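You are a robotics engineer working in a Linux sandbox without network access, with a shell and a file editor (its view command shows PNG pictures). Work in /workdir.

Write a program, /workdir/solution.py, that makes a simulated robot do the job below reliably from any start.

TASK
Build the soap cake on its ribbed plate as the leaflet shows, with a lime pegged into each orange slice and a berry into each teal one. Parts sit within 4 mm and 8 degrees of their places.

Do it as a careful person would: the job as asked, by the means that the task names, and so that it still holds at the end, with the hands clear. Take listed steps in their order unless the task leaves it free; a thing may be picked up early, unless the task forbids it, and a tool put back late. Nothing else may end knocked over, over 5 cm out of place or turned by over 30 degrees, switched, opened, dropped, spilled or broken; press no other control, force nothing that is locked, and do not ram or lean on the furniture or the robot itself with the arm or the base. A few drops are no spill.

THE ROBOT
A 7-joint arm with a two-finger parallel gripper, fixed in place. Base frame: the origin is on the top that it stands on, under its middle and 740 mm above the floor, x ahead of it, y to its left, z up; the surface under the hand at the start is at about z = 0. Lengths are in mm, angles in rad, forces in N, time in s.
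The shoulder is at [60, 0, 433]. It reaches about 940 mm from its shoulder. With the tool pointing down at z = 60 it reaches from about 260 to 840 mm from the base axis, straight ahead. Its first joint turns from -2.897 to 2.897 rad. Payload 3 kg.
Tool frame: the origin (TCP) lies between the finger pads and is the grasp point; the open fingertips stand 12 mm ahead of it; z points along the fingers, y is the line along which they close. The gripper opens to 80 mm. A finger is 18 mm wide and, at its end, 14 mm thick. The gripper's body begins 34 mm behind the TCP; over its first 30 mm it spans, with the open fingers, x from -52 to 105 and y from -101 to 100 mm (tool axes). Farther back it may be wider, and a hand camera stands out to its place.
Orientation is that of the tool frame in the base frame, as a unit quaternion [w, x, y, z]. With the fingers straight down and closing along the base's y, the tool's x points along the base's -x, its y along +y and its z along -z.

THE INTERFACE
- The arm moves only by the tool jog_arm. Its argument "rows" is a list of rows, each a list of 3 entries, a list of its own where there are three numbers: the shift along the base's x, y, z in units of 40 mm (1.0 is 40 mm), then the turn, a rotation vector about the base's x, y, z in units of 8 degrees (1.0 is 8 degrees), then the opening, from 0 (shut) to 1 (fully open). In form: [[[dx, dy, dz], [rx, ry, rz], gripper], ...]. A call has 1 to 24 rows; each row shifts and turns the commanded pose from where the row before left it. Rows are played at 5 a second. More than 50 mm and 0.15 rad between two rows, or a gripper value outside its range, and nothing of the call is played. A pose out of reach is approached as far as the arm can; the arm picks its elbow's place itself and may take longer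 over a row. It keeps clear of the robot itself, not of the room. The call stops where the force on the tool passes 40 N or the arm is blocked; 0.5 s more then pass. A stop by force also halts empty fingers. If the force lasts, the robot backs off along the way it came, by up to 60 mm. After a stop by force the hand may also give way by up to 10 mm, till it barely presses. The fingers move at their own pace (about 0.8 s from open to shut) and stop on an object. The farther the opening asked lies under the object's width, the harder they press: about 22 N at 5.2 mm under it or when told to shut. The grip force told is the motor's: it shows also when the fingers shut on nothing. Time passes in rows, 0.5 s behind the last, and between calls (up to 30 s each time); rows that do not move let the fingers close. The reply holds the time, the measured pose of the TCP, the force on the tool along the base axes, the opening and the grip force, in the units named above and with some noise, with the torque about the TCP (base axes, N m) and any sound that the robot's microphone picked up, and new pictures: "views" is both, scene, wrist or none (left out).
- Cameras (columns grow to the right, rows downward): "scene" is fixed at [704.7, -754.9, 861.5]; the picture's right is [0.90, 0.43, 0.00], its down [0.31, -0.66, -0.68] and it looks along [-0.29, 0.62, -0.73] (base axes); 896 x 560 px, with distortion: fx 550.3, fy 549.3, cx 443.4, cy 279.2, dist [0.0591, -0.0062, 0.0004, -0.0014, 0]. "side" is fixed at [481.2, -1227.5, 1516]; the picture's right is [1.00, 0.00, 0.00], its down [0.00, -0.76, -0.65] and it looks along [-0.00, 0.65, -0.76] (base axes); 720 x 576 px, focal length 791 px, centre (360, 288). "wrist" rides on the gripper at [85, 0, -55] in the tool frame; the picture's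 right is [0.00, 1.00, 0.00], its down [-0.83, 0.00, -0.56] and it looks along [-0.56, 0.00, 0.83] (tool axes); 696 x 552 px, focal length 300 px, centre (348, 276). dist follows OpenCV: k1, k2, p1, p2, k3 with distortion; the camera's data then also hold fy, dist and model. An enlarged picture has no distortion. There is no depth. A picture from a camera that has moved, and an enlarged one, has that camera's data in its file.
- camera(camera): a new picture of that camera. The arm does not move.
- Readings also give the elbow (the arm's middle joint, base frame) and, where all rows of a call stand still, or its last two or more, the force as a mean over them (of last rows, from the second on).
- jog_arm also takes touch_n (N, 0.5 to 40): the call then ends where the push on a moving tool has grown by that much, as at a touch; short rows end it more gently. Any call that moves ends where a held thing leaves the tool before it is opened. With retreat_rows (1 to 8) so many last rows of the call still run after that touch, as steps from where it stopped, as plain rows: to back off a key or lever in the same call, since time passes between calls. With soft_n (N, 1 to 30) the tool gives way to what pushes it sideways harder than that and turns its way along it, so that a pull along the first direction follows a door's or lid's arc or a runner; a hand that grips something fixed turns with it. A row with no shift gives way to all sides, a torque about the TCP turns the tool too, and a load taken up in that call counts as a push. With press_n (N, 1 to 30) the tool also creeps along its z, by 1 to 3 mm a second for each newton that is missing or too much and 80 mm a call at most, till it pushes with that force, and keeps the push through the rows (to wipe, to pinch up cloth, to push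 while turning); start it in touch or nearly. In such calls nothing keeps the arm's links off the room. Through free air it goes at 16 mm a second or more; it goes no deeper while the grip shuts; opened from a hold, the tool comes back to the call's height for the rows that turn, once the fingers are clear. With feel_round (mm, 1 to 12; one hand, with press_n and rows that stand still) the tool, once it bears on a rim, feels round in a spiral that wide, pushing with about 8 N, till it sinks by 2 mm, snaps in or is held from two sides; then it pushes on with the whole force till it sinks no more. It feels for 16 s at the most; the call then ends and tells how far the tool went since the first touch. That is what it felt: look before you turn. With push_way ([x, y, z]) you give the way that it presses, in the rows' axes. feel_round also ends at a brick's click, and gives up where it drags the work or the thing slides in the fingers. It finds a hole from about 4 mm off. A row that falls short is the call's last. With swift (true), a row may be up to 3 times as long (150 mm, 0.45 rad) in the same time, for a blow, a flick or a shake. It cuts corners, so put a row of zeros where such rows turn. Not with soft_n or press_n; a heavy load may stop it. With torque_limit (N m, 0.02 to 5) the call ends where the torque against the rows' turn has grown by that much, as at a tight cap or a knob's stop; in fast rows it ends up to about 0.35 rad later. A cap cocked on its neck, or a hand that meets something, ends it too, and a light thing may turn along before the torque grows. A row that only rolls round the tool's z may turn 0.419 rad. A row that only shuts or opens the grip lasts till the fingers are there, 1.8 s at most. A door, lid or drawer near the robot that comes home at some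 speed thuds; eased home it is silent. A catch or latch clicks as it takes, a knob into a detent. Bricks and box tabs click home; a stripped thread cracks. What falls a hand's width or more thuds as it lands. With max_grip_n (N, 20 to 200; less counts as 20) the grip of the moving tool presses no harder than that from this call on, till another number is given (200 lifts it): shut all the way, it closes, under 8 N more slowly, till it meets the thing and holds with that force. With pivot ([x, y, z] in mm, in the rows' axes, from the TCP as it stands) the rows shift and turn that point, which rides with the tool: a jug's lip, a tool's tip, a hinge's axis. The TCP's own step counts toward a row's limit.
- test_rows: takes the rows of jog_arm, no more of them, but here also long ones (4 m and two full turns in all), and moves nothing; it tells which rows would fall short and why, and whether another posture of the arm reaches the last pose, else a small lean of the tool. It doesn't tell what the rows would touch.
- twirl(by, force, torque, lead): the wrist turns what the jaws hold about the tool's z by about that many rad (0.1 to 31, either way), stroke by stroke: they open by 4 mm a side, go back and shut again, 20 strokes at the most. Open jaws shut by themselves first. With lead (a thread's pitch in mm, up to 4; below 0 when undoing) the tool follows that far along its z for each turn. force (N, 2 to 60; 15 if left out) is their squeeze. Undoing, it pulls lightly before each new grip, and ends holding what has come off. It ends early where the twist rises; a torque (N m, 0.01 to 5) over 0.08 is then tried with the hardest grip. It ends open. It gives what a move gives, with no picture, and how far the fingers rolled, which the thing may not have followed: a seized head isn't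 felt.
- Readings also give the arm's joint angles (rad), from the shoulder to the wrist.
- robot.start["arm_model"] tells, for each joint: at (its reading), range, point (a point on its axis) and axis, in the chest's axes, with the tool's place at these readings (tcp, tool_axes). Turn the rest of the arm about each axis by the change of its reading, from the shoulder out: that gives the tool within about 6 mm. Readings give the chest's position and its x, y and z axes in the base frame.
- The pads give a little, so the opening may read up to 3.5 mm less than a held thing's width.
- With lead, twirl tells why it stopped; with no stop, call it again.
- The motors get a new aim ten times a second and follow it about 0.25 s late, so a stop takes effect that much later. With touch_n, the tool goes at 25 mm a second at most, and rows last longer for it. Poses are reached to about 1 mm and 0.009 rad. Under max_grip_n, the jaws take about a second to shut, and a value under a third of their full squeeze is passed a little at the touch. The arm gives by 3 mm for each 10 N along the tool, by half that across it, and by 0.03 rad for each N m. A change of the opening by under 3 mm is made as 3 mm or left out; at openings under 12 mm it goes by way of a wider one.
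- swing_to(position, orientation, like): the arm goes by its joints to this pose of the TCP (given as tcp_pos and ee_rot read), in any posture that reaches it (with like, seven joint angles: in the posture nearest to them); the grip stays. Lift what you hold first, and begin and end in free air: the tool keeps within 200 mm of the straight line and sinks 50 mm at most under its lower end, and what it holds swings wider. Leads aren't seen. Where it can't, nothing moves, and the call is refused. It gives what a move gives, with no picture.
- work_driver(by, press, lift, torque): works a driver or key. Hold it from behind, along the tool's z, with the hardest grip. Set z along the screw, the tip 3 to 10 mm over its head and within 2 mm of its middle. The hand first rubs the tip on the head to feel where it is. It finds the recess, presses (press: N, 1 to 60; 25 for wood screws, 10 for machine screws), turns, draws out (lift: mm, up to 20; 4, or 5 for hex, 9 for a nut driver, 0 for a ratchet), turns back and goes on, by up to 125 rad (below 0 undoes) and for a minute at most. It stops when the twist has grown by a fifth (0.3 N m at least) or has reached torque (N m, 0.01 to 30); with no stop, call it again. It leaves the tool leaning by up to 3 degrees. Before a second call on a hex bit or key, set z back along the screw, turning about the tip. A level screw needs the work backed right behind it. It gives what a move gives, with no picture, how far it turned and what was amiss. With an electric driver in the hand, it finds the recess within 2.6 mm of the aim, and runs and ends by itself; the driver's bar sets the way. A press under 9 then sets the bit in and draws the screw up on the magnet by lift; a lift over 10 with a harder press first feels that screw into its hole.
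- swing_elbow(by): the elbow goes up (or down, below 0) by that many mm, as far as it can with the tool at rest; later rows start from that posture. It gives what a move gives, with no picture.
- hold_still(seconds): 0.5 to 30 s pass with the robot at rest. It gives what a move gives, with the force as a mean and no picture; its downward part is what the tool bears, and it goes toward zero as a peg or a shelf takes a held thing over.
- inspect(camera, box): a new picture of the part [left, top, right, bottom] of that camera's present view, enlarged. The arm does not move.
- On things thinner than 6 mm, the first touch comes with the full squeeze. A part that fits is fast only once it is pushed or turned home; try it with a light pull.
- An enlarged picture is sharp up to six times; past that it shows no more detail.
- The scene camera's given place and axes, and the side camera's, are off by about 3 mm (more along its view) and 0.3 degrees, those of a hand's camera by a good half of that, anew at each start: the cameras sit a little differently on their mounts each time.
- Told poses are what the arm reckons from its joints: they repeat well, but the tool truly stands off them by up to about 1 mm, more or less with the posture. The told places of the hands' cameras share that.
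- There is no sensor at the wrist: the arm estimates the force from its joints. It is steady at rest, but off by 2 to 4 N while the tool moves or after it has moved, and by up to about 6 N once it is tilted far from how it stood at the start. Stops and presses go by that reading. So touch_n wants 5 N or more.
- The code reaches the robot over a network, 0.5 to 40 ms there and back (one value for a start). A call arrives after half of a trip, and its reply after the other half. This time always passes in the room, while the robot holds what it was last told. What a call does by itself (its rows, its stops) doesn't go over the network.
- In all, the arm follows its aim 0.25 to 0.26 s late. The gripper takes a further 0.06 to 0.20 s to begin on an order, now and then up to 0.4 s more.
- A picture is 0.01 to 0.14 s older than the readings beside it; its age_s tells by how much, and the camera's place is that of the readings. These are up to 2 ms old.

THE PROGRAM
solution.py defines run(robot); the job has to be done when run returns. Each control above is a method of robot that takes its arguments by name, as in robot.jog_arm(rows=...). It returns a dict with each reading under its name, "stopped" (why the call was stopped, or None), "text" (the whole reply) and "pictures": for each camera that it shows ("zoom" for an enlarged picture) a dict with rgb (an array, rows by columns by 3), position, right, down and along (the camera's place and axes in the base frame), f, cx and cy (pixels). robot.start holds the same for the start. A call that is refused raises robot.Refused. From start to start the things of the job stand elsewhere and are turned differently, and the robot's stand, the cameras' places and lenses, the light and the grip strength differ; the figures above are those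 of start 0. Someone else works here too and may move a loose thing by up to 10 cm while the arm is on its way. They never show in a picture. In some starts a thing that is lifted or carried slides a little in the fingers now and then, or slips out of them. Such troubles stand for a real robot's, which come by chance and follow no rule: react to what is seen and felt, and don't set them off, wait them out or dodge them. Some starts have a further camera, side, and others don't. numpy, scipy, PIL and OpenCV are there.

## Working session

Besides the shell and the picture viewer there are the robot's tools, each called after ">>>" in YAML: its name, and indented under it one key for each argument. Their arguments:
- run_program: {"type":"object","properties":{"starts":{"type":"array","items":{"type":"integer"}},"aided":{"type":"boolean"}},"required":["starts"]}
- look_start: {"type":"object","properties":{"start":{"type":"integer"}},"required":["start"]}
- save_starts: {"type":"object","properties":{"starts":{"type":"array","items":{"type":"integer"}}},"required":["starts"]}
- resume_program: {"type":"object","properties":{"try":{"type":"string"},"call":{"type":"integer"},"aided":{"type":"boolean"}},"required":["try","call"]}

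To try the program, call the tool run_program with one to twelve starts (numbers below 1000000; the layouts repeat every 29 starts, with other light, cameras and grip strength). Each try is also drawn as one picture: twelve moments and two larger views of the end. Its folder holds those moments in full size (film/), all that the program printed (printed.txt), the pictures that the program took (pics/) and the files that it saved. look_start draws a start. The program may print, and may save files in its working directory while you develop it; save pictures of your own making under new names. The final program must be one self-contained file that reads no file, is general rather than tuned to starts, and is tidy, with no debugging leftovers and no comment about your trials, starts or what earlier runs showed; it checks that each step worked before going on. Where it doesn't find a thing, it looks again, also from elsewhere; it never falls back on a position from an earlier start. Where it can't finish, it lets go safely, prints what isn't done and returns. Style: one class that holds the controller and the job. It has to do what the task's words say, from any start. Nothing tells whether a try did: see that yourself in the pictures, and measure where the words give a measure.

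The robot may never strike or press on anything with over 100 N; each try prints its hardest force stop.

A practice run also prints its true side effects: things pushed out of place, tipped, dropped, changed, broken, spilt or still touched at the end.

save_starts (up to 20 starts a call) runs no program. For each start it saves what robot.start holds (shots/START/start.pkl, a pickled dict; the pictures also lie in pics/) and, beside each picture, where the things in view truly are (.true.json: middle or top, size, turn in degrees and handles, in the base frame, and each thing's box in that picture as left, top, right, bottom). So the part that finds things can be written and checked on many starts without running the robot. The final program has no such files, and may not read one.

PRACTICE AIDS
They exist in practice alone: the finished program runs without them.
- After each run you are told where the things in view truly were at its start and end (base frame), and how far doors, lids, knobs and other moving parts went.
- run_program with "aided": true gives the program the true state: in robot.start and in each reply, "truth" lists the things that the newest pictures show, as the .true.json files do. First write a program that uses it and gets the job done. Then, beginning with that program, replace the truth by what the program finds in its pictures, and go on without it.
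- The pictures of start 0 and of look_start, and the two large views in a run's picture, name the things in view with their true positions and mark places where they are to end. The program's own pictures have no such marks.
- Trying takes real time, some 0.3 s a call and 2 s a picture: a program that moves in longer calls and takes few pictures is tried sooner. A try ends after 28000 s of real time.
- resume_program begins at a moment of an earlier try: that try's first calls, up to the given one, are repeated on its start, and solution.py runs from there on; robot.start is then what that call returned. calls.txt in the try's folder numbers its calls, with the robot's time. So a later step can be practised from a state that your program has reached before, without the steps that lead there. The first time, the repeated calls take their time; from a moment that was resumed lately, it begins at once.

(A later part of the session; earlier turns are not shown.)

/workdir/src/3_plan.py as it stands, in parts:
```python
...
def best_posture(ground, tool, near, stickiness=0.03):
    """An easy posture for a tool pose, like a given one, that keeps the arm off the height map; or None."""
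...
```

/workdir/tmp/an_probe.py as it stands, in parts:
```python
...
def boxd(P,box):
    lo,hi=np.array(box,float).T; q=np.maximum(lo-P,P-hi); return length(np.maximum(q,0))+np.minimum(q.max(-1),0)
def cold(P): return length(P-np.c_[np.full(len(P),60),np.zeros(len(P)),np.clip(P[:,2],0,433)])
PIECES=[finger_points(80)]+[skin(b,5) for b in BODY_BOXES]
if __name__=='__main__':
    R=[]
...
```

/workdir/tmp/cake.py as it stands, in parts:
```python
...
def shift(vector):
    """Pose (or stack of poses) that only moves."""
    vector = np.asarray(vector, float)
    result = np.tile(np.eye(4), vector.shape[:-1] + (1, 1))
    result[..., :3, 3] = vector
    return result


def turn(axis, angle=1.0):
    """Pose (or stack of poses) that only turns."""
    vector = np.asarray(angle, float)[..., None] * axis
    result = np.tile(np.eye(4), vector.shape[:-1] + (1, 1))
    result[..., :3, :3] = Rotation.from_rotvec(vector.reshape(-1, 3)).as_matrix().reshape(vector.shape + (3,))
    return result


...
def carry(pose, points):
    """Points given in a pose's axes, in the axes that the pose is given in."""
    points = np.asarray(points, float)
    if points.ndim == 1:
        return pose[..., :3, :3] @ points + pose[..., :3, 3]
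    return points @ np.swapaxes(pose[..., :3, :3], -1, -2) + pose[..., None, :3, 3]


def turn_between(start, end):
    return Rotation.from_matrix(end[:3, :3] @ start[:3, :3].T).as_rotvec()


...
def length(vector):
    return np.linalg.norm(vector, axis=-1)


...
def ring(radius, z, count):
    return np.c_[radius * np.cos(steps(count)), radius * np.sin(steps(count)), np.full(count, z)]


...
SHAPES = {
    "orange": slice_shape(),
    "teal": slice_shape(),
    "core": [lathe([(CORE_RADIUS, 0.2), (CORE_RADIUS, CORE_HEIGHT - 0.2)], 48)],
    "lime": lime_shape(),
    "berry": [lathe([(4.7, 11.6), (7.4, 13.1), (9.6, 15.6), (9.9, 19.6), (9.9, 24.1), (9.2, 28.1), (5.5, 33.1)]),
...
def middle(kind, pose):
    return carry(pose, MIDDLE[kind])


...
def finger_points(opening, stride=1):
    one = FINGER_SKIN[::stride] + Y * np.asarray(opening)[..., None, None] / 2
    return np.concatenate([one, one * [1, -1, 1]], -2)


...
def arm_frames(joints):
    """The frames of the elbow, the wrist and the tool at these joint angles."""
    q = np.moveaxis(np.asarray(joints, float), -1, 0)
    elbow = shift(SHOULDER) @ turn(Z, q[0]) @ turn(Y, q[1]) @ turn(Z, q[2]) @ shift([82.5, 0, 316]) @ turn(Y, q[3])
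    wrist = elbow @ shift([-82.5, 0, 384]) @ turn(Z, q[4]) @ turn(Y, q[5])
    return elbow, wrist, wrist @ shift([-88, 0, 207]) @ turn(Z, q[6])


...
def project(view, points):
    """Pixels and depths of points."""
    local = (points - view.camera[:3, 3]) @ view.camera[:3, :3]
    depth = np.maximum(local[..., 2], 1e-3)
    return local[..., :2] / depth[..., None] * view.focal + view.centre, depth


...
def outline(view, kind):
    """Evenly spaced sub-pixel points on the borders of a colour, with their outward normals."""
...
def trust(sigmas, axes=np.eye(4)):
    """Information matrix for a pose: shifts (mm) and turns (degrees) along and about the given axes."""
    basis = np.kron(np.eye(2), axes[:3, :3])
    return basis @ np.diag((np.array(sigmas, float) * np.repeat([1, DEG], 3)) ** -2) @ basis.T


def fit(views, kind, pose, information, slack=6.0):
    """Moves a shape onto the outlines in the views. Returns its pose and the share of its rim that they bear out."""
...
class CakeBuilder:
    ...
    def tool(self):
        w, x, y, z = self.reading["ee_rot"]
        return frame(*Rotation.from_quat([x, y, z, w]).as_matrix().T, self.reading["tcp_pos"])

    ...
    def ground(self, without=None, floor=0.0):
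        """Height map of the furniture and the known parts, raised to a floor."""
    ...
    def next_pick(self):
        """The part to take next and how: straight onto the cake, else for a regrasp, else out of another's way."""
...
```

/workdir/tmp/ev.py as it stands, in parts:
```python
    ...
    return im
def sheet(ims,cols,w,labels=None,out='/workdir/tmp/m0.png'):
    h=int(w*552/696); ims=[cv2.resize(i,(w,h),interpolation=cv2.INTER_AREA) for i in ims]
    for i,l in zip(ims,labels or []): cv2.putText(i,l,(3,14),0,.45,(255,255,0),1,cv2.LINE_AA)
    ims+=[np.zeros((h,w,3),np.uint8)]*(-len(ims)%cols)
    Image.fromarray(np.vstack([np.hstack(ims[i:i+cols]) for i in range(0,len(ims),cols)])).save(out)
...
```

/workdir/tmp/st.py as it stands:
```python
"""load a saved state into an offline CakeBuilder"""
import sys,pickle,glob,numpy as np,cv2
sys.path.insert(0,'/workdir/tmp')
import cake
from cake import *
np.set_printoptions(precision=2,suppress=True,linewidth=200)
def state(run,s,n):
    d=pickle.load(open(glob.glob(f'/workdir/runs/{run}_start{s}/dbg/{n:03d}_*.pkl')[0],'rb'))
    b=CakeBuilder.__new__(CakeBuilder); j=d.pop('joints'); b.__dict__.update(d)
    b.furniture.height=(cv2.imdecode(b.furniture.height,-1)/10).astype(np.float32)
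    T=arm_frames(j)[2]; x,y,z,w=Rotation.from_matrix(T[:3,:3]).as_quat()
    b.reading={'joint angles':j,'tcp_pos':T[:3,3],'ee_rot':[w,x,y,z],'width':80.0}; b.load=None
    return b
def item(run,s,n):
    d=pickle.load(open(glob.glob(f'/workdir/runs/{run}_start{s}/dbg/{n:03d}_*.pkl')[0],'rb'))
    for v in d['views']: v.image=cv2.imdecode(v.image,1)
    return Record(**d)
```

```bash
cd /workdir; python3 - <<'E'
import sys; sys.path.insert(0,'/workdir/tmp')
from an_probe import *
b=state('013',12,96); part,p=b.next_pick(); print(p.hover,p.tool,p.opening)
H=arm_frames(p.hover)[2]; print(H[:3,3])
for s in np.linspace(0,1,7):
    T=shift((H[:3,3]-p.tool[:3,3])*(1-s))@p.tool
    j=best_posture(b.ground(part),T,p.hover,3.0); e,wr,_=arm_frames(j)
    print(T[2,3].round(),j,np.round([boxd(carry(T,q),STAND).min() for q in [finger_points(p.opening)]+PIECES[1:]]),cold(np.array([carry(wr,c) for c in ((0,0,0),(0,75,0),(0,-75,0),(-88,0,0),(-88,0,50))])).round())
print()
for T,j,w,sh,ro in S:
    ds=np.array([boxd(carry(T,q),STAND) .min() for q in PIECES]); k=ds.argmin()
    if ds.min()<22 and ds.min()>3 or ds.min()<-7:
        P=PIECES[k][boxd(carry(T,PIECES[k]),STAND).argmin()]; print(k,ds.min().round(),P.round(),carry(T,P).round(),'sh',sh,w.round(1),end=' | ')
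E
grep -m1 test_rows runs/013_start12/log.txt
```

```text
[-0.01  0.28 -0.23  2.96  0.15  0.7  -0.11] [[ -0.67   0.3   -0.67 181.19]
 [  0.21   0.95   0.21 -38.9 ]
 [  0.71   0.    -0.71  34.99]
 [  0.     0.     0.     1.  ]] 56.1
[181.19 -38.9  117.3 ]
117.0 [-0.01  0.28 -0.23  2.96  0.15  0.7  -0.11] [ 17.  51.  67.  78. 106. 100. 122.] [212. 233. 216. 274. 238.]
104.0 [-0.04  0.35 -0.19  2.94  0.18  0.66 -0.13] [  7.  41.  58.  73.  92.  89. 113.] [212. 234. 215. 274. 238.]
90.0 [-0.05  0.41 -0.17  2.92  0.2   0.61 -0.14] [  6.  32.  48.  71.  79.  79. 103.] [212. 236. 214. 274. 238.]
76.0 [-0.07  0.48 -0.14  2.89  0.23  0.57 -0.16] [ 6. 22. 38. 70. 65. 70. 93.] [213. 238. 212. 274. 238.]
62.0 [-0.1   0.54 -0.11  2.87  0.23  0.53 -0.16] [ 6. 16. 28. 70. 51. 60. 84.] [213. 238. 212. 274. 238.]
49.0 [-0.11  0.6  -0.1   2.84  0.26  0.5  -0.18] [ 6. 16. 22. 70. 38. 51. 74.] [213. 239. 211. 274. 238.]
35.0 [-0.13  0.66 -0.08  2.81  0.26  0.47 -0.18] [ 6. 16. 21. 70. 25. 41. 65.] [213. 239. 211. 274. 238.]

1 5.0 [-14. 102. -34.] [ 94. 217. 103.] sh 6.0 [-0. -0. -1.] | 1 7.0 [-14. 102. -34.] [ 94. 217. 105.] sh 25.0 [-0. -0. -1.] | 1 7.0 [-14. 102. -34.] [ 94. 217. 105.] sh 20.0 [-0. -0. -1.] | 0 5.0 [  9. -50.  12.] [121. 219. 102.] sh 128.0 [-0. -0. -1.] | 0 7.0 [ -9. -40.  12.] [128. 164. 105.] sh 97.0 [-0. -0. -1.] | 0 5.0 [ 9. 54. 12.] [153.  16.  63.] sh 116.0 [-0.8 -0.6 -0. ] | 0 11.0 [ 9. 54. 12.] [159.   6.  74.] sh 115.0 [-0.7 -0.7 -0. ] | 1 4.0 [-19. 102. -34.] [150.  88. 101.] sh 125.0 [-0.9 -0.4 -0. ] | 4 8.0 [ 76.  13. -46.] [  87. -115.  106.] sh 127.0 [-0.8  0.7 -0. ] | 0 -18.0 [-9. 40. 12.] [ 110. -110.   31.] sh 104.0 [-0.3  0.9 -0. ] | 0 -8.0 [-9. 54. 12.] [-140. -120.   55.] sh 53.0 [-0.7  0.7 -0. ] | 0 7.0 [ 9. 40. 12.] [  -6. -114.  105.] sh 89.0 [-0.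 -0. -1.] | 1 6.0 [  19. -102.  -34.] [154.   4.  88.] sh 137.0 [-1.   0.2 -0. ] | 2 -9.0 [-27. 102. -50.] [139. -76.  88.] sh 112.0 [-0.8  0.5 -0. ] | 1 5.0 [-19. -82. -34.] [  43. -127.  103.] sh 173.0 [-0.4  0.9 -0. ] | 1 3.0 [-19. -92. -34.] [ 132. -128.  101.] sh 172.0 [ 0.6  0.8 -0. ] | 1 5.0 [-19. -72. -34.] [  93. -128.  103.] sh 169.0 [ 0.2  1.  -0. ] | 3 11.0 [-52.  16. -42.] [153. -10. 107.] sh 100.0 [-0.7  0.8 -0. ] | 4 4.0 [ 76.  13. -46.] [  84. -119.  102.] sh 161.0 [-0.2  1.  -0. ] | 4 20.0 [ 94.   9. -46.] [156. -28. 116.] sh 107.0 [-1.  -0.1 -0. ] | 1 5.0 [-19. -87. -34.] [  38. -130.  102.] sh 125.0 [-0.2  1.  -0. ] | 1 5.0 [-19. -82. -34.] [  61. -129.  102.] sh 123.0 [-0.  1. -0.] | 0 7.0 [  9. -40.  12.] [  94. -132.  104.] sh 92.0 [-0. -0. -1.] | 2 9.0 [ -27. -102.  -50.] [157. -22.  96.] sh 169.0 [-1.  0. -0.] | 2 8.0 [ -27. -102.  -50.] [156.  -7.  98.] sh 167.0 [-1.   0.2 -0. ] | 0 -7.0 [-10. -60.  -5.] [140. 208.  42.] sh 183.0 [-0.2 -1.  -0. ] | 0 -17.0 [ -9. -40.  12.] [131. 198.  20.] sh 172.0 [-0.5 -0.8 -0. ] | 0 -7.0 [ -9. -47.  12.] [139. 208.  53.] sh 188.0 [-0.4 -0.9 -0. ] | 0 6.0 [  9. -54.  12.] [127. 195. 104.] sh 109.0 [-0. -0. -1.] | 1 12.0 [ 19. -57. -34.] [ 157. -137.   96.] sh 178.0 [-1.   0.3 -0. ] | 2 -7.0 [-27.  32. -50.] [141. 205.  82.] sh 184.0 [-0.8 -0.6 -0. ] | 1 -8.0 [  19. -102.  -34.] [ -66. -120.   53.] sh 112.0 [ 0.3  0.9 -0. ] | 0 6.0 [ -4. -54.  12.] [ -69. -130.  103.] sh 112.0 [-0. -0. -1.] | 0 6.0 [ -9. -54.  12.] [ -73. -130.  103.] sh 115.0 [-0. -0. -1.] | 1 14.0 [  19. -102.  -34.] [  89. -142.   97.] sh 194.0 [-0.6  0.8 -0. ] | 0 -11.0 [ -9. -54.  12.] [137.  23.  51.] sh 47.0 [-0.8  0.5 -0. ] | 2 -7.0 [-27. 102. -50.] [141. -57.  83.] sh 118.0 [-1.   0.3 -0. ] | 3 4.0 [-52.  16. -42.] [ 144. -132.   68.] sh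 154.0 [ 0.2  1.  -0. ] | 3 9.0 [-52.  16. -42.] [ 116. -137.   91.] sh 144.0 [-0.8  0.5 -0. ] | 2 6.0 [-27. 102. -80.] [154.  39.  99.] sh 129.0 [-0.9  0.5 -0. ] | 2 14.0 [-27. 102. -50.] [ -45. -140.  104.] sh 195.0 [ 0.2  1.  -0. ] | 2 12.0 [-27. 102. -50.] [ -53. -140.   82.] sh 195.0 [ 0.  1. -0.] | 1 6.0 [  5.  87. -34.] [ 146. -131.  103.] sh 175.0 [-0.6  0.8 -0. ] | 1 7.0 [-19.  77. -34.] [ 119. -130.  104.] sh 44.0 [-0. -0. -1.] | 4 8.0 [ 81. -13. -46.] [ 148. -130.  106.] sh 176.0 [ 0.2  1.  -0. ] | 1 13.0 [-19. -97. -34.] [152. -58. 110.] sh 144.0 [-0.7  0.7 -0. ] | 0 6.0 [ -9. -40.  12.] [  33. -121.  104.] sh 97.0 [-0. -0. -1.] | 0 4.0 [ 9. 54. 12.] [  59. -132.   80.] sh 148.0 [-0.1  1.  -0. ] | 4 3.0 [ 94. -13. -46.] [   1. -128.  101.] sh 19.0 [-0. -0. -1.] | 0 21.0 [  9. -54.  12.] [169. -31.  57.] sh 133.0 [-1.  -0.3 -0. ] | 0 11.0 [  9. -54.  12.] [159.  -2.  39.] sh 127.0 [-1. -0. -0.] | 0 4.0 [ -6. -66. -13.] [150. 218.  79.] sh 226.0 [-0.3 -1.  -0. ] | 3 8.0 [-52.  16. -66.] [156.  32. 100.] sh 93.0 [-1. -0. -0.] | 3 9.0 [-52.  16. -75.] [157.  30.  97.] sh 95.0 [-1.  -0.1 -0. ] | 0 -9.0 [ -9. -54.  12.] [139. 168.  57.] sh 158.0 [-0.8 -0.7 -0. ] | 1 17.0 [-19. -87. -34.] [154. -54. 114.] sh 121.0 [-0.8  0.6 -0. ] | 1 6.0 [  5. -77. -34.] [ 149. -130.  103.] sh 211.0 [-0.4  0.9 -0. ] | 2 -8.0 [ 27. 102. -50.] [140.  29.  89.] sh 147.0 [-0.9  0.5 -0. ] | 1 -7.0 [ -19. -102.  -34.] [141. 137.  89.] sh 172.0 [-0.9 -0.5 -0. ] | 0 10.0 [-10.  66. -13.] [158. -43.  93.] sh 134.0 [-0.9 -0.5 -0. ] | 1 -7.0 [-19. 102. -34.] [141.   0.  86.] sh 158.0 [-1.  -0.1 -0. ] | 4 5.0 [108.  13. -79.] [   7. -133.   91.] sh 190.0 [ 0.3  0.9 -0. ] | 0 8.0 [-9. 40. 12.] [ 92. 194. 106.] sh 94.0 [-0. -0. -1.] | 1 3.0 [ 19. -87. -34.] [ -77. -130.  101.] sh 157.0 [ 0.  1.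 -0.] | 1 11.0 [-19. -97. -34.] [150. -65. 109.] sh 103.0 [-1.   0.3 -0. ] | 1 4.0 [-19. -97. -34.] [150. -60. 102.] sh 102.0 [-0.9  0.3 -0. ] | 2 -8.0 [-27.  97. -50.] [140.  65.  90.] sh 165.0 [-0.8 -0.6 -0. ] | 1 4.0 [-19.  92. -34.] [  90. -129.  102.] sh 44.0 [-0. -0. -1.] | 0 3.0 [-10.  66. -13.] [  98. -131.   80.] sh 144.0 [-0.6  0.8 -0. ] | 4 4.0 [ 81. -13. -46.] [146. -85. 102.] sh 116.0 [-1.  0. -0.] | 1 7.0 [ 19. 102. -34.] [154.   6. 101.] sh 81.0 [-1.  -0.2 -0. ] | 0 -8.0 [-9. 54. 12.] [  27. -120.   27.] sh 91.0 [ 0.5  0.9 -0. ] | 0 -7.0 [-9. 54. 12.] [  20. -121.   27.] sh 95.0 [ 0.4  0.9 -0. ] | 0 6.0 [ 0. 54. 12.] [ -58. -131.  103.] sh 96.0 [-0. -0. -1.] | 4 8.0 [ 76.  13. -46.] [140. -93. 106.] sh 179.0 [-0.5  0.9 -0. ] | 0 -14.0 [-9. 54. 12.] [134. -90.  23.] sh 57.0 [-0.9  0.4 -0. ] | 0 -17.0 [-9. 54. 12.] [ 131. -100.   31.] sh 58.0 [-0.9  0.4 -0. ] | 0 -19.0 [-9. 50. 12.] [ 128. -109.   37.] sh 58.0 [-0.9  0.3 -0. ] | 2 12.0 [ 27. 102. -50.] [159. 211. 103.] sh 100.0 [-0. -1. -0.] |    644   test_rows would fall short: row 1, 2, 3 (row 1: the arm would meet the robot's body; short by 9.0 mm and 0.0 rad; no clear posture reaches the last pose from here; it does with the tool turned by [-0.07, 0.209, 0.122] rad about the base axes)
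```

```bash
cd /workdir; python3 - <<'E'
import sys; sys.path.insert(0,'/workdir/tmp')
from an_probe import *
def feat(j):
    e,wr,T=arm_frames(j); C=np.array([carry(wr,c) for c in ((0,0,0),(0,75,0),(0,-75,0),(-88,0,0),(-88,0,50))])
    sh=turn(Z,j[0]); J2=np.array([SHOULDER+carry(sh,Y*y) for y in (-70,0,70)])
    return np.r_[cold(C),length(C[:,None]-J2).min(),cold(carry(T,BODY_SKIN)).min()].round()
print('refused (min along way)')
for d in D:
    if d['kind']=='swing': print(np.min([feat(j) for j in np.linspace(d['at'],d['to'],20)],0),feat(d['to']),d['to'][3].round(2))
print(np.min([feat(j) for j in np.linspace([-1.29,0.03,-0.35,2.8,-2.7,-0.43,0.69],[-0.65,-1.55,-0.73,2.99,-0.56,1.58,-1.14],20)[:11]],0))
A=np.array([feat(d['j']) for d in D if d['kind']=='test'][::5]); print('accepted'); print(np.percentile(A,[0,5,10,25,50],axis=0))
print('stops'); B=np.array([np.r_[feat(j),j[3]] for T,j,w,sh,ro in S if min(boxd(carry(T,q),STAND).min() for q in PIECES)>22]); print(np.percentile(B,[0,10,50,90,95,100],axis=0)); print(B[B[:,-1]<2.93])
E
```

```text
refused (min along way)
[227. 294. 165. 276. 271. 111. 160.] [227. 294. 165. 276. 271. 111. 160.] 2.99
[227. 282. 167. 281. 279. 117. 182.] [227. 294. 167. 281. 279. 117. 182.] 2.99
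[227. 289. 175. 287. 281. 132. 168.] [227. 289. 175. 287. 281. 132. 168.] 2.99
[227. 250. 178. 288. 281. 137. 164.] [227. 288. 178. 288. 281. 137. 164.] 2.99
[259. 256. 282. 344. 340. 243. 207.] [259. 256. 282. 344. 340. 243. 229.] 2.89
[228. 173. 291. 288. 288. 132. 235.] [235. 183. 297. 297. 293. 139. 236.] 2.97
[244. 286. 207. 313. 302. 164. 185.] [249. 304. 207. 313. 302. 164. 201.] 2.93
[226. 185. 282. 293. 284. 152. 166.] [226. 185. 282. 293. 284. 155. 166.] 3.0
[257. 190. 326. 211. 209. 166.  97.]
accepted
[[223.  173.  177.  288.  284.  131.  171. ]
 [225.9 191.5 199.9 294.  290.7 148.7 180.7]
 [226.  201.  209.  301.8 293.8 168.6 189. ]
 [229.  254.5 250.  311.  304.5 207.  201.5]
 [261.  286.  277.  344.  333.  247.  224. ]]
stops
[[159.   162.   164.   239.   219.   108.    73.     2.65]
 [226.   163.   166.   260.7  232.9  109.   116.9    2.91]
 [227.   174.5  292.5  272.5  263.   114.   167.5    2.99]
 [247.   294.   296.   289.   283.4  133.2  195.1    3.  ]
 [258.2  295.   320.2  300.6  296.5  172.6  211.55   3.  ]
 [338.   399.   330.   363.   333.   228.   226.     3.  ]]
[[260.   194.   330.   306.   301.   133.   195.     2.88]
 [260.   194.   330.   306.   301.   133.   195.     2.88]
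 [260.   194.   330.   306.   301.   133.   195.     2.88]
 [247.   178.   318.   289.   287.   122.   173.     2.91]
 [247.   178.   318.   289.   287.   122.   173.     2.91]
 [256.   201.   315.   286.   255.   135.   117.     2.9 ]
 [328.   390.   273.   352.   322.   206.   213.     2.68]
 [338.   399.   283.   363.   333.   216.   223.     2.65]
 [251.   183.   322.   294.   291.   125.   195.     2.9 ]
 [251.   183.   322.   294.   291.   125.   195.     2.9 ]]
```

```bash
cd /workdir; cat >> tmp/st.py <<'E'
def draw(v,kind,poses,cols=((255,0,255),(0,255,0),(0,200,255)),w=520):
    im=v.image.copy()
    for p in outline(v,kind)[0].astype(int): im[p[1],p[0]]=(255,255,255)
    for T,c in zip(poses,cols):
        for piece in SHAPES[kind]:
            px=project(v,carry(T,piece))[0]; cv2.polylines(im,[(cv2.convexHull(px.astype(np.float32))*16).astype(np.int32)],True,c,1,cv2.LINE_AA,4)
    return cv2.resize(im,(w,int(w*im.shape[0]/im.shape[1])),interpolation=cv2.INTER_AREA)
def sheet(ims,cols,name='/workdir/tmp/m0.png'):
    h=max(i.shape[0] for i in ims); w=max(i.shape[1] for i in ims); rows=(len(ims)+cols-1)//cols; S=np.zeros((rows*h,cols*w,3),np.uint8)
    for k,i in enumerate(ims): S[k//cols*h:k//cols*h+i.shape[0],k%cols*w:k%cols*w+i.shape[1]]=i
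    cv2.imwrite(name,S[...,::-1])
def show(items,cols=3,w=460):
    ims=[]
    for run,s,n in items:
        d=item(run,s,n)
        for v in d.views:
            if hasattr(d,'kind'): im=draw(v,d.kind,[d.before,d.after],w=w)
            else:
                im=v.image.copy(); cv2.polylines(im,[project(v,d.place+ring(3.7,0,24))[0].astype(np.int32)],True,(255,0,255)); im=cv2.resize(im,(w,int(w*im.shape[0]/im.shape[1])))
            cv2.putText(im,f'{s}#{n}',(5,18),0,0.6,(255,255,0),2); ims.append(im)
    sheet(ims,cols)
if __name__=='__main__':
    run=sys.argv[1]; show([(run,*map(int,a.split('#'))) for a in sys.argv[2:]])
E
python3 tmp/st.py 013 0#68 0#69 0#58 0#89 0#90 7#132
```

```text
(no output)
```

View /workdir/tmp/m0.png

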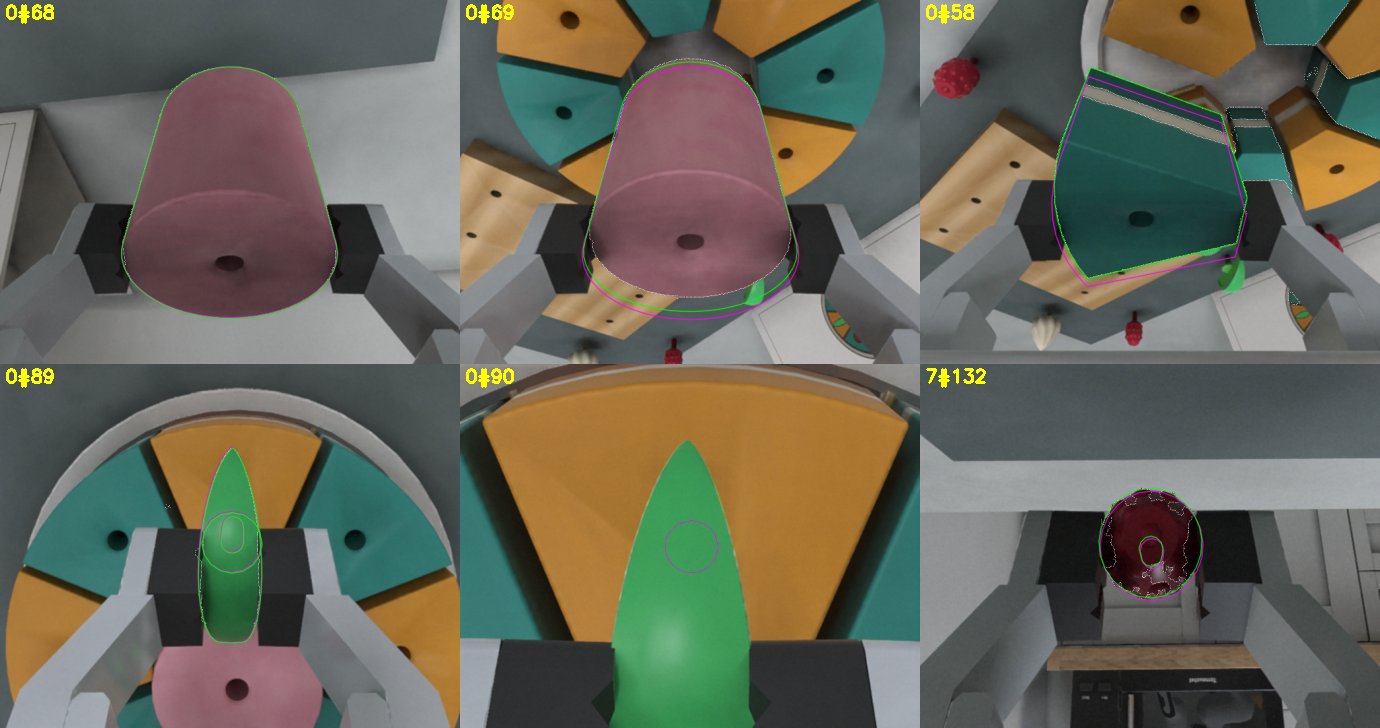

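```bash
cd /workdir; python3 - <<'E'
import sys; sys.path.insert(0,'/workdir/tmp')
from st import *
for s,n in ((0,69),(0,52),(0,58),(7,52),(0,32),(0,37),(0,89),(0,107),(0,131),(7,132),(0,21)):
    d=item('013',s,n); v=d.views[0]; A=v.tool[:3,:3]; print(s,n,d.kind,'down in tool',-A[2])
    for sig,slack,dz in (([1,1,.6,1,2,1],3,0),([4,1,5,1,5,1],5,0),([4,1,5,1,5,1],4,5),([0.5,1,5,1,0.5,1],4,5),([6,1,6,3,12,3],6,0)):
        T,sup=fit([v],d.kind,shift(-Z*dz)@d.before,trust(sig,v.tool),slack)
        print('   ',sig,dz,A.T@(middle(d.kind,T)-middle(d.kind,d.before)),A.T@np.degrees(turn_between(d.before,T)),f'{sup:.2f}')
E
```

```text
0 69 core down in tool [-0.01 -0.    1.  ]
    [1, 1, 0.6, 1, 2, 1] 0 [ 0.83 -0.17  1.41] [0.29 2.84 0.25] 0.53
    [4, 1, 5, 1, 5, 1] 0 [ 0.05 -0.04  6.56] [-0.11  0.2   0.01] 0.91
    [4, 1, 5, 1, 5, 1] 5 [ 0.05 -0.04  6.56] [-0.11  0.2   0.01] 0.94
    [0.5, 1, 5, 1, 0.5, 1] 5 [ 0.06 -0.04  6.57] [-0.11  0.13  0.02] 0.94
    [6, 1, 6, 3, 12, 3] 0 [ 0.05 -0.04  6.56] [-0.12  0.2   0.03] 0.91
0 52 teal down in tool [ 0. -0.  1.]
    [1, 1, 0.6, 1, 2, 1] 0 [ 1.89 -0.14  1.88] [ 0.14 -2.85  0.33] 0.72
    [4, 1, 5, 1, 5, 1] 0 [ 1.86 -0.08  2.08] [ 0.09 -3.77  0.25] 0.73
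    [4, 1, 5, 1, 5, 1] 5 [ 1.88 -0.11  2.08] [ 0.11 -3.96  0.37] 0.70
    [0.5, 1, 5, 1, 0.5, 1] 5 [ 1.07 -0.23  2.08] [ 0.13 -0.48 -0.62] 0.68
    [6, 1, 6, 3, 12, 3] 0 [ 1.88 -0.09  2.08] [ 0.12 -3.85  0.28] 0.73
0 58 teal down in tool [0.   0.01 1.  ]
    [1, 1, 0.6, 1, 2, 1] 0 [2.49 0.31 2.49] [ 0.35 -2.82  0.11] 0.80
    [4, 1, 5, 1, 5, 1] 0 [2.44 0.36 2.66] [ 0.21 -3.52  0.04] 0.81
    [4, 1, 5, 1, 5, 1] 5 [2.44 0.36 2.66] [ 0.2  -3.54  0.04] 0.84
    [0.5, 1, 5, 1, 0.5, 1] 5 [1.93 0.24 2.59] [ 0.32 -0.86 -0.4 ] 0.79
    [6, 1, 6, 3, 12, 3] 0 [2.45 0.36 2.66] [ 0.22 -3.56  0.05] 0.81
7 52 teal down in tool [-0.26 -0.    0.96]
    [1, 1, 0.6, 1, 2, 1] 0 [ 1.09 -0.18  1.71] [-0.18 -1.23 -0.04] 0.65
    [4, 1, 5, 1, 5, 1] 0 [ 1.06 -0.17  1.77] [-0.22 -1.54 -0.06] 0.65
    [4, 1, 5, 1, 5, 1] 5 [ 1.05 -0.17  1.78] [-0.23 -1.54 -0.06] 0.68
    [0.5, 1, 5, 1, 0.5, 1] 5 [ 0.43 -0.4   1.99] [-0.23 -0.17 -0.13] 0.65
    [6, 1, 6, 3, 12, 3] 0 [ 1.06 -0.15  1.77] [-0.27 -1.61 -0.08] 0.65
0 32 orange down in tool [0. 0. 1.]
    [1, 1, 0.6, 1, 2, 1] 0 [-0.38 -0.03 -0.22] [-0.19 -0.63 -0.36] 0.69
    [4, 1, 5, 1, 5, 1] 0 [-0.51 -0.05 -0.12] [-0.53  0.82 -0.43] 0.70
    [4, 1, 5, 1, 5, 1] 5 [-0.52 -0.08 -0.07] [-0.64  2.59 -0.41] 0.72
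    [0.5, 1, 5, 1, 0.5, 1] 5 [-0.22 -0.06 -0.06] [ 0.    0.14 -0.36] 0.69
    [6, 1, 6, 3, 12, 3] 0 [-0.41  0.01 -0.17] [-0.52  1.24 -0.57] 0.66
0 37 orange down in tool [-0.13 -0.    0.99]
    [1, 1, 0.6, 1, 2, 1] 0 [-0.5  -0.02 -0.31] [ 0.09 -0.4  -0.05] 0.83
    [4, 1, 5, 1, 5, 1] 0 [-0.5  -0.03 -0.31] [ 0.1  -0.4  -0.05] 0.83
    [4, 1, 5, 1, 5, 1] 5 [-0.5  -0.02 -0.31] [ 0.09 -0.41 -0.05] 0.87
    [0.5, 1, 5, 1, 0.5, 1] 5 [-0.53 -0.02 -0.32] [ 0.08 -0.15 -0.1 ] 0.87
    [6, 1, 6, 3, 12, 3] 0 [-0.5  -0.03 -0.31] [ 0.1  -0.4  -0.05] 0.83
0 89 lime down in tool [-0.5   0.01  0.86]
    [1, 1, 0.6, 1, 2, 1] 0 [-0.39  0.13 -0.02] [-0.23  0.79  0.02] 0.52
    [4, 1, 5, 1, 5, 1] 0 [-0.41  0.12 -0.03] [-0.23  1.09  0.02] 0.52
    [4, 1, 5, 1, 5, 1] 5 [-0.74  0.13  0.22] [-0.21  0.47  0.  ] 0.53
    [0.5, 1, 5, 1, 0.5, 1] 5 [-2.08  0.1   1.08] [-0.03 -0.17 -0.01] 0.49
    [6, 1, 6, 3, 12, 3] 0 [-0.32  0.17 -0.1 ] [-0.5   1.32 -0.11] 0.53
0 107 berry down in tool [-0.25  0.    0.97]
    [1, 1, 0.6, 1, 2, 1] 0 [ 0.13  0.01 -0.01] [-0.03 -0.27 -0.03] 0.57
    [4, 1, 5, 1, 5, 1] 0 [ 0.36  0.   -0.23] [ 0.02 -0.73 -0.01] 0.57
    [4, 1, 5, 1, 5, 1] 5 [0.08 0.01 0.04] [-0.03 -0.31 -0.03] 0.59
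    [0.5, 1, 5, 1, 0.5, 1] 5 [-0.96 -0.03  0.89] [-0.03  0.05 -0.03] 0.59
    [6, 1, 6, 3, 12, 3] 0 [ 0.41 -0.01 -0.28] [ 0.16 -0.88 -0.13] 0.57
0 131 cream down in tool [-0.38 -0.    0.93]
    [1, 1, 0.6, 1, 2, 1] 0 [-0.11 -0.25  0.07] [-0.04  0.   -0.02] 0.68
    [4, 1, 5, 1, 5, 1] 0 [-0.64 -0.22  0.46] [-0.01 -0.19 -0.02] 0.68
    [4, 1, 5, 1, 5, 1] 5 [-1.39 -0.04  0.96] [-0.03 -2.03 -0.02] 0.72
    [0.5, 1, 5, 1, 0.5, 1] 5 [-1.84 -0.01  1.18] [-0.01 -0.01 -0.01] 0.71
    [6, 1, 6, 3, 12, 3] 0 [-0.83 -0.07  0.63] [ 0.21 -3.6  -0.15] 0.67
7 132 berry down in tool [ 0.5  -0.01  0.87]
    [1, 1, 0.6, 1, 2, 1] 0 [ 0.44 -0.22  0.22] [-0.01 -0.14 -0.02] 0.46
    [4, 1, 5, 1, 5, 1] 0 [ 0.43 -0.29  0.66] [0.04 1.61 0.  ] 0.49
    [4, 1, 5, 1, 5, 1] 5 [ 0.61 -0.28  0.69] [ 0.03  2.5  -0.03] 0.50
    [0.5, 1, 5, 1, 0.5, 1] 5 [ 2.25 -0.12 -1.09] [ 0.    0.08 -0.01] 0.44
    [6, 1, 6, 3, 12, 3] 0 [ 1.06 -0.22  0.03] [ 0.11  0.96 -0.17] 0.45
0 21 orange down in tool [ 0.01 -0.    1.  ]
    [1, 1, 0.6, 1, 2, 1] 0 [0.01 0.07 0.29] [-0.35 -0.01 -0.51] 0.77
    [4, 1, 5, 1, 5, 1] 0 [0.   0.07 0.32] [-0.34 -0.06 -0.51] 0.77
    [4, 1, 5, 1, 5, 1] 5 [-0.01  0.06  0.33] [-0.35 -0.06 -0.51] 0.80
    [0.5, 1, 5, 1, 0.5, 1] 5 [0.   0.07 0.32] [-0.34 -0.03 -0.51] 0.80
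    [6, 1, 6, 3, 12, 3] 0 [-0.01  0.08  0.32] [-0.39 -0.07 -0.55] 0.77
```

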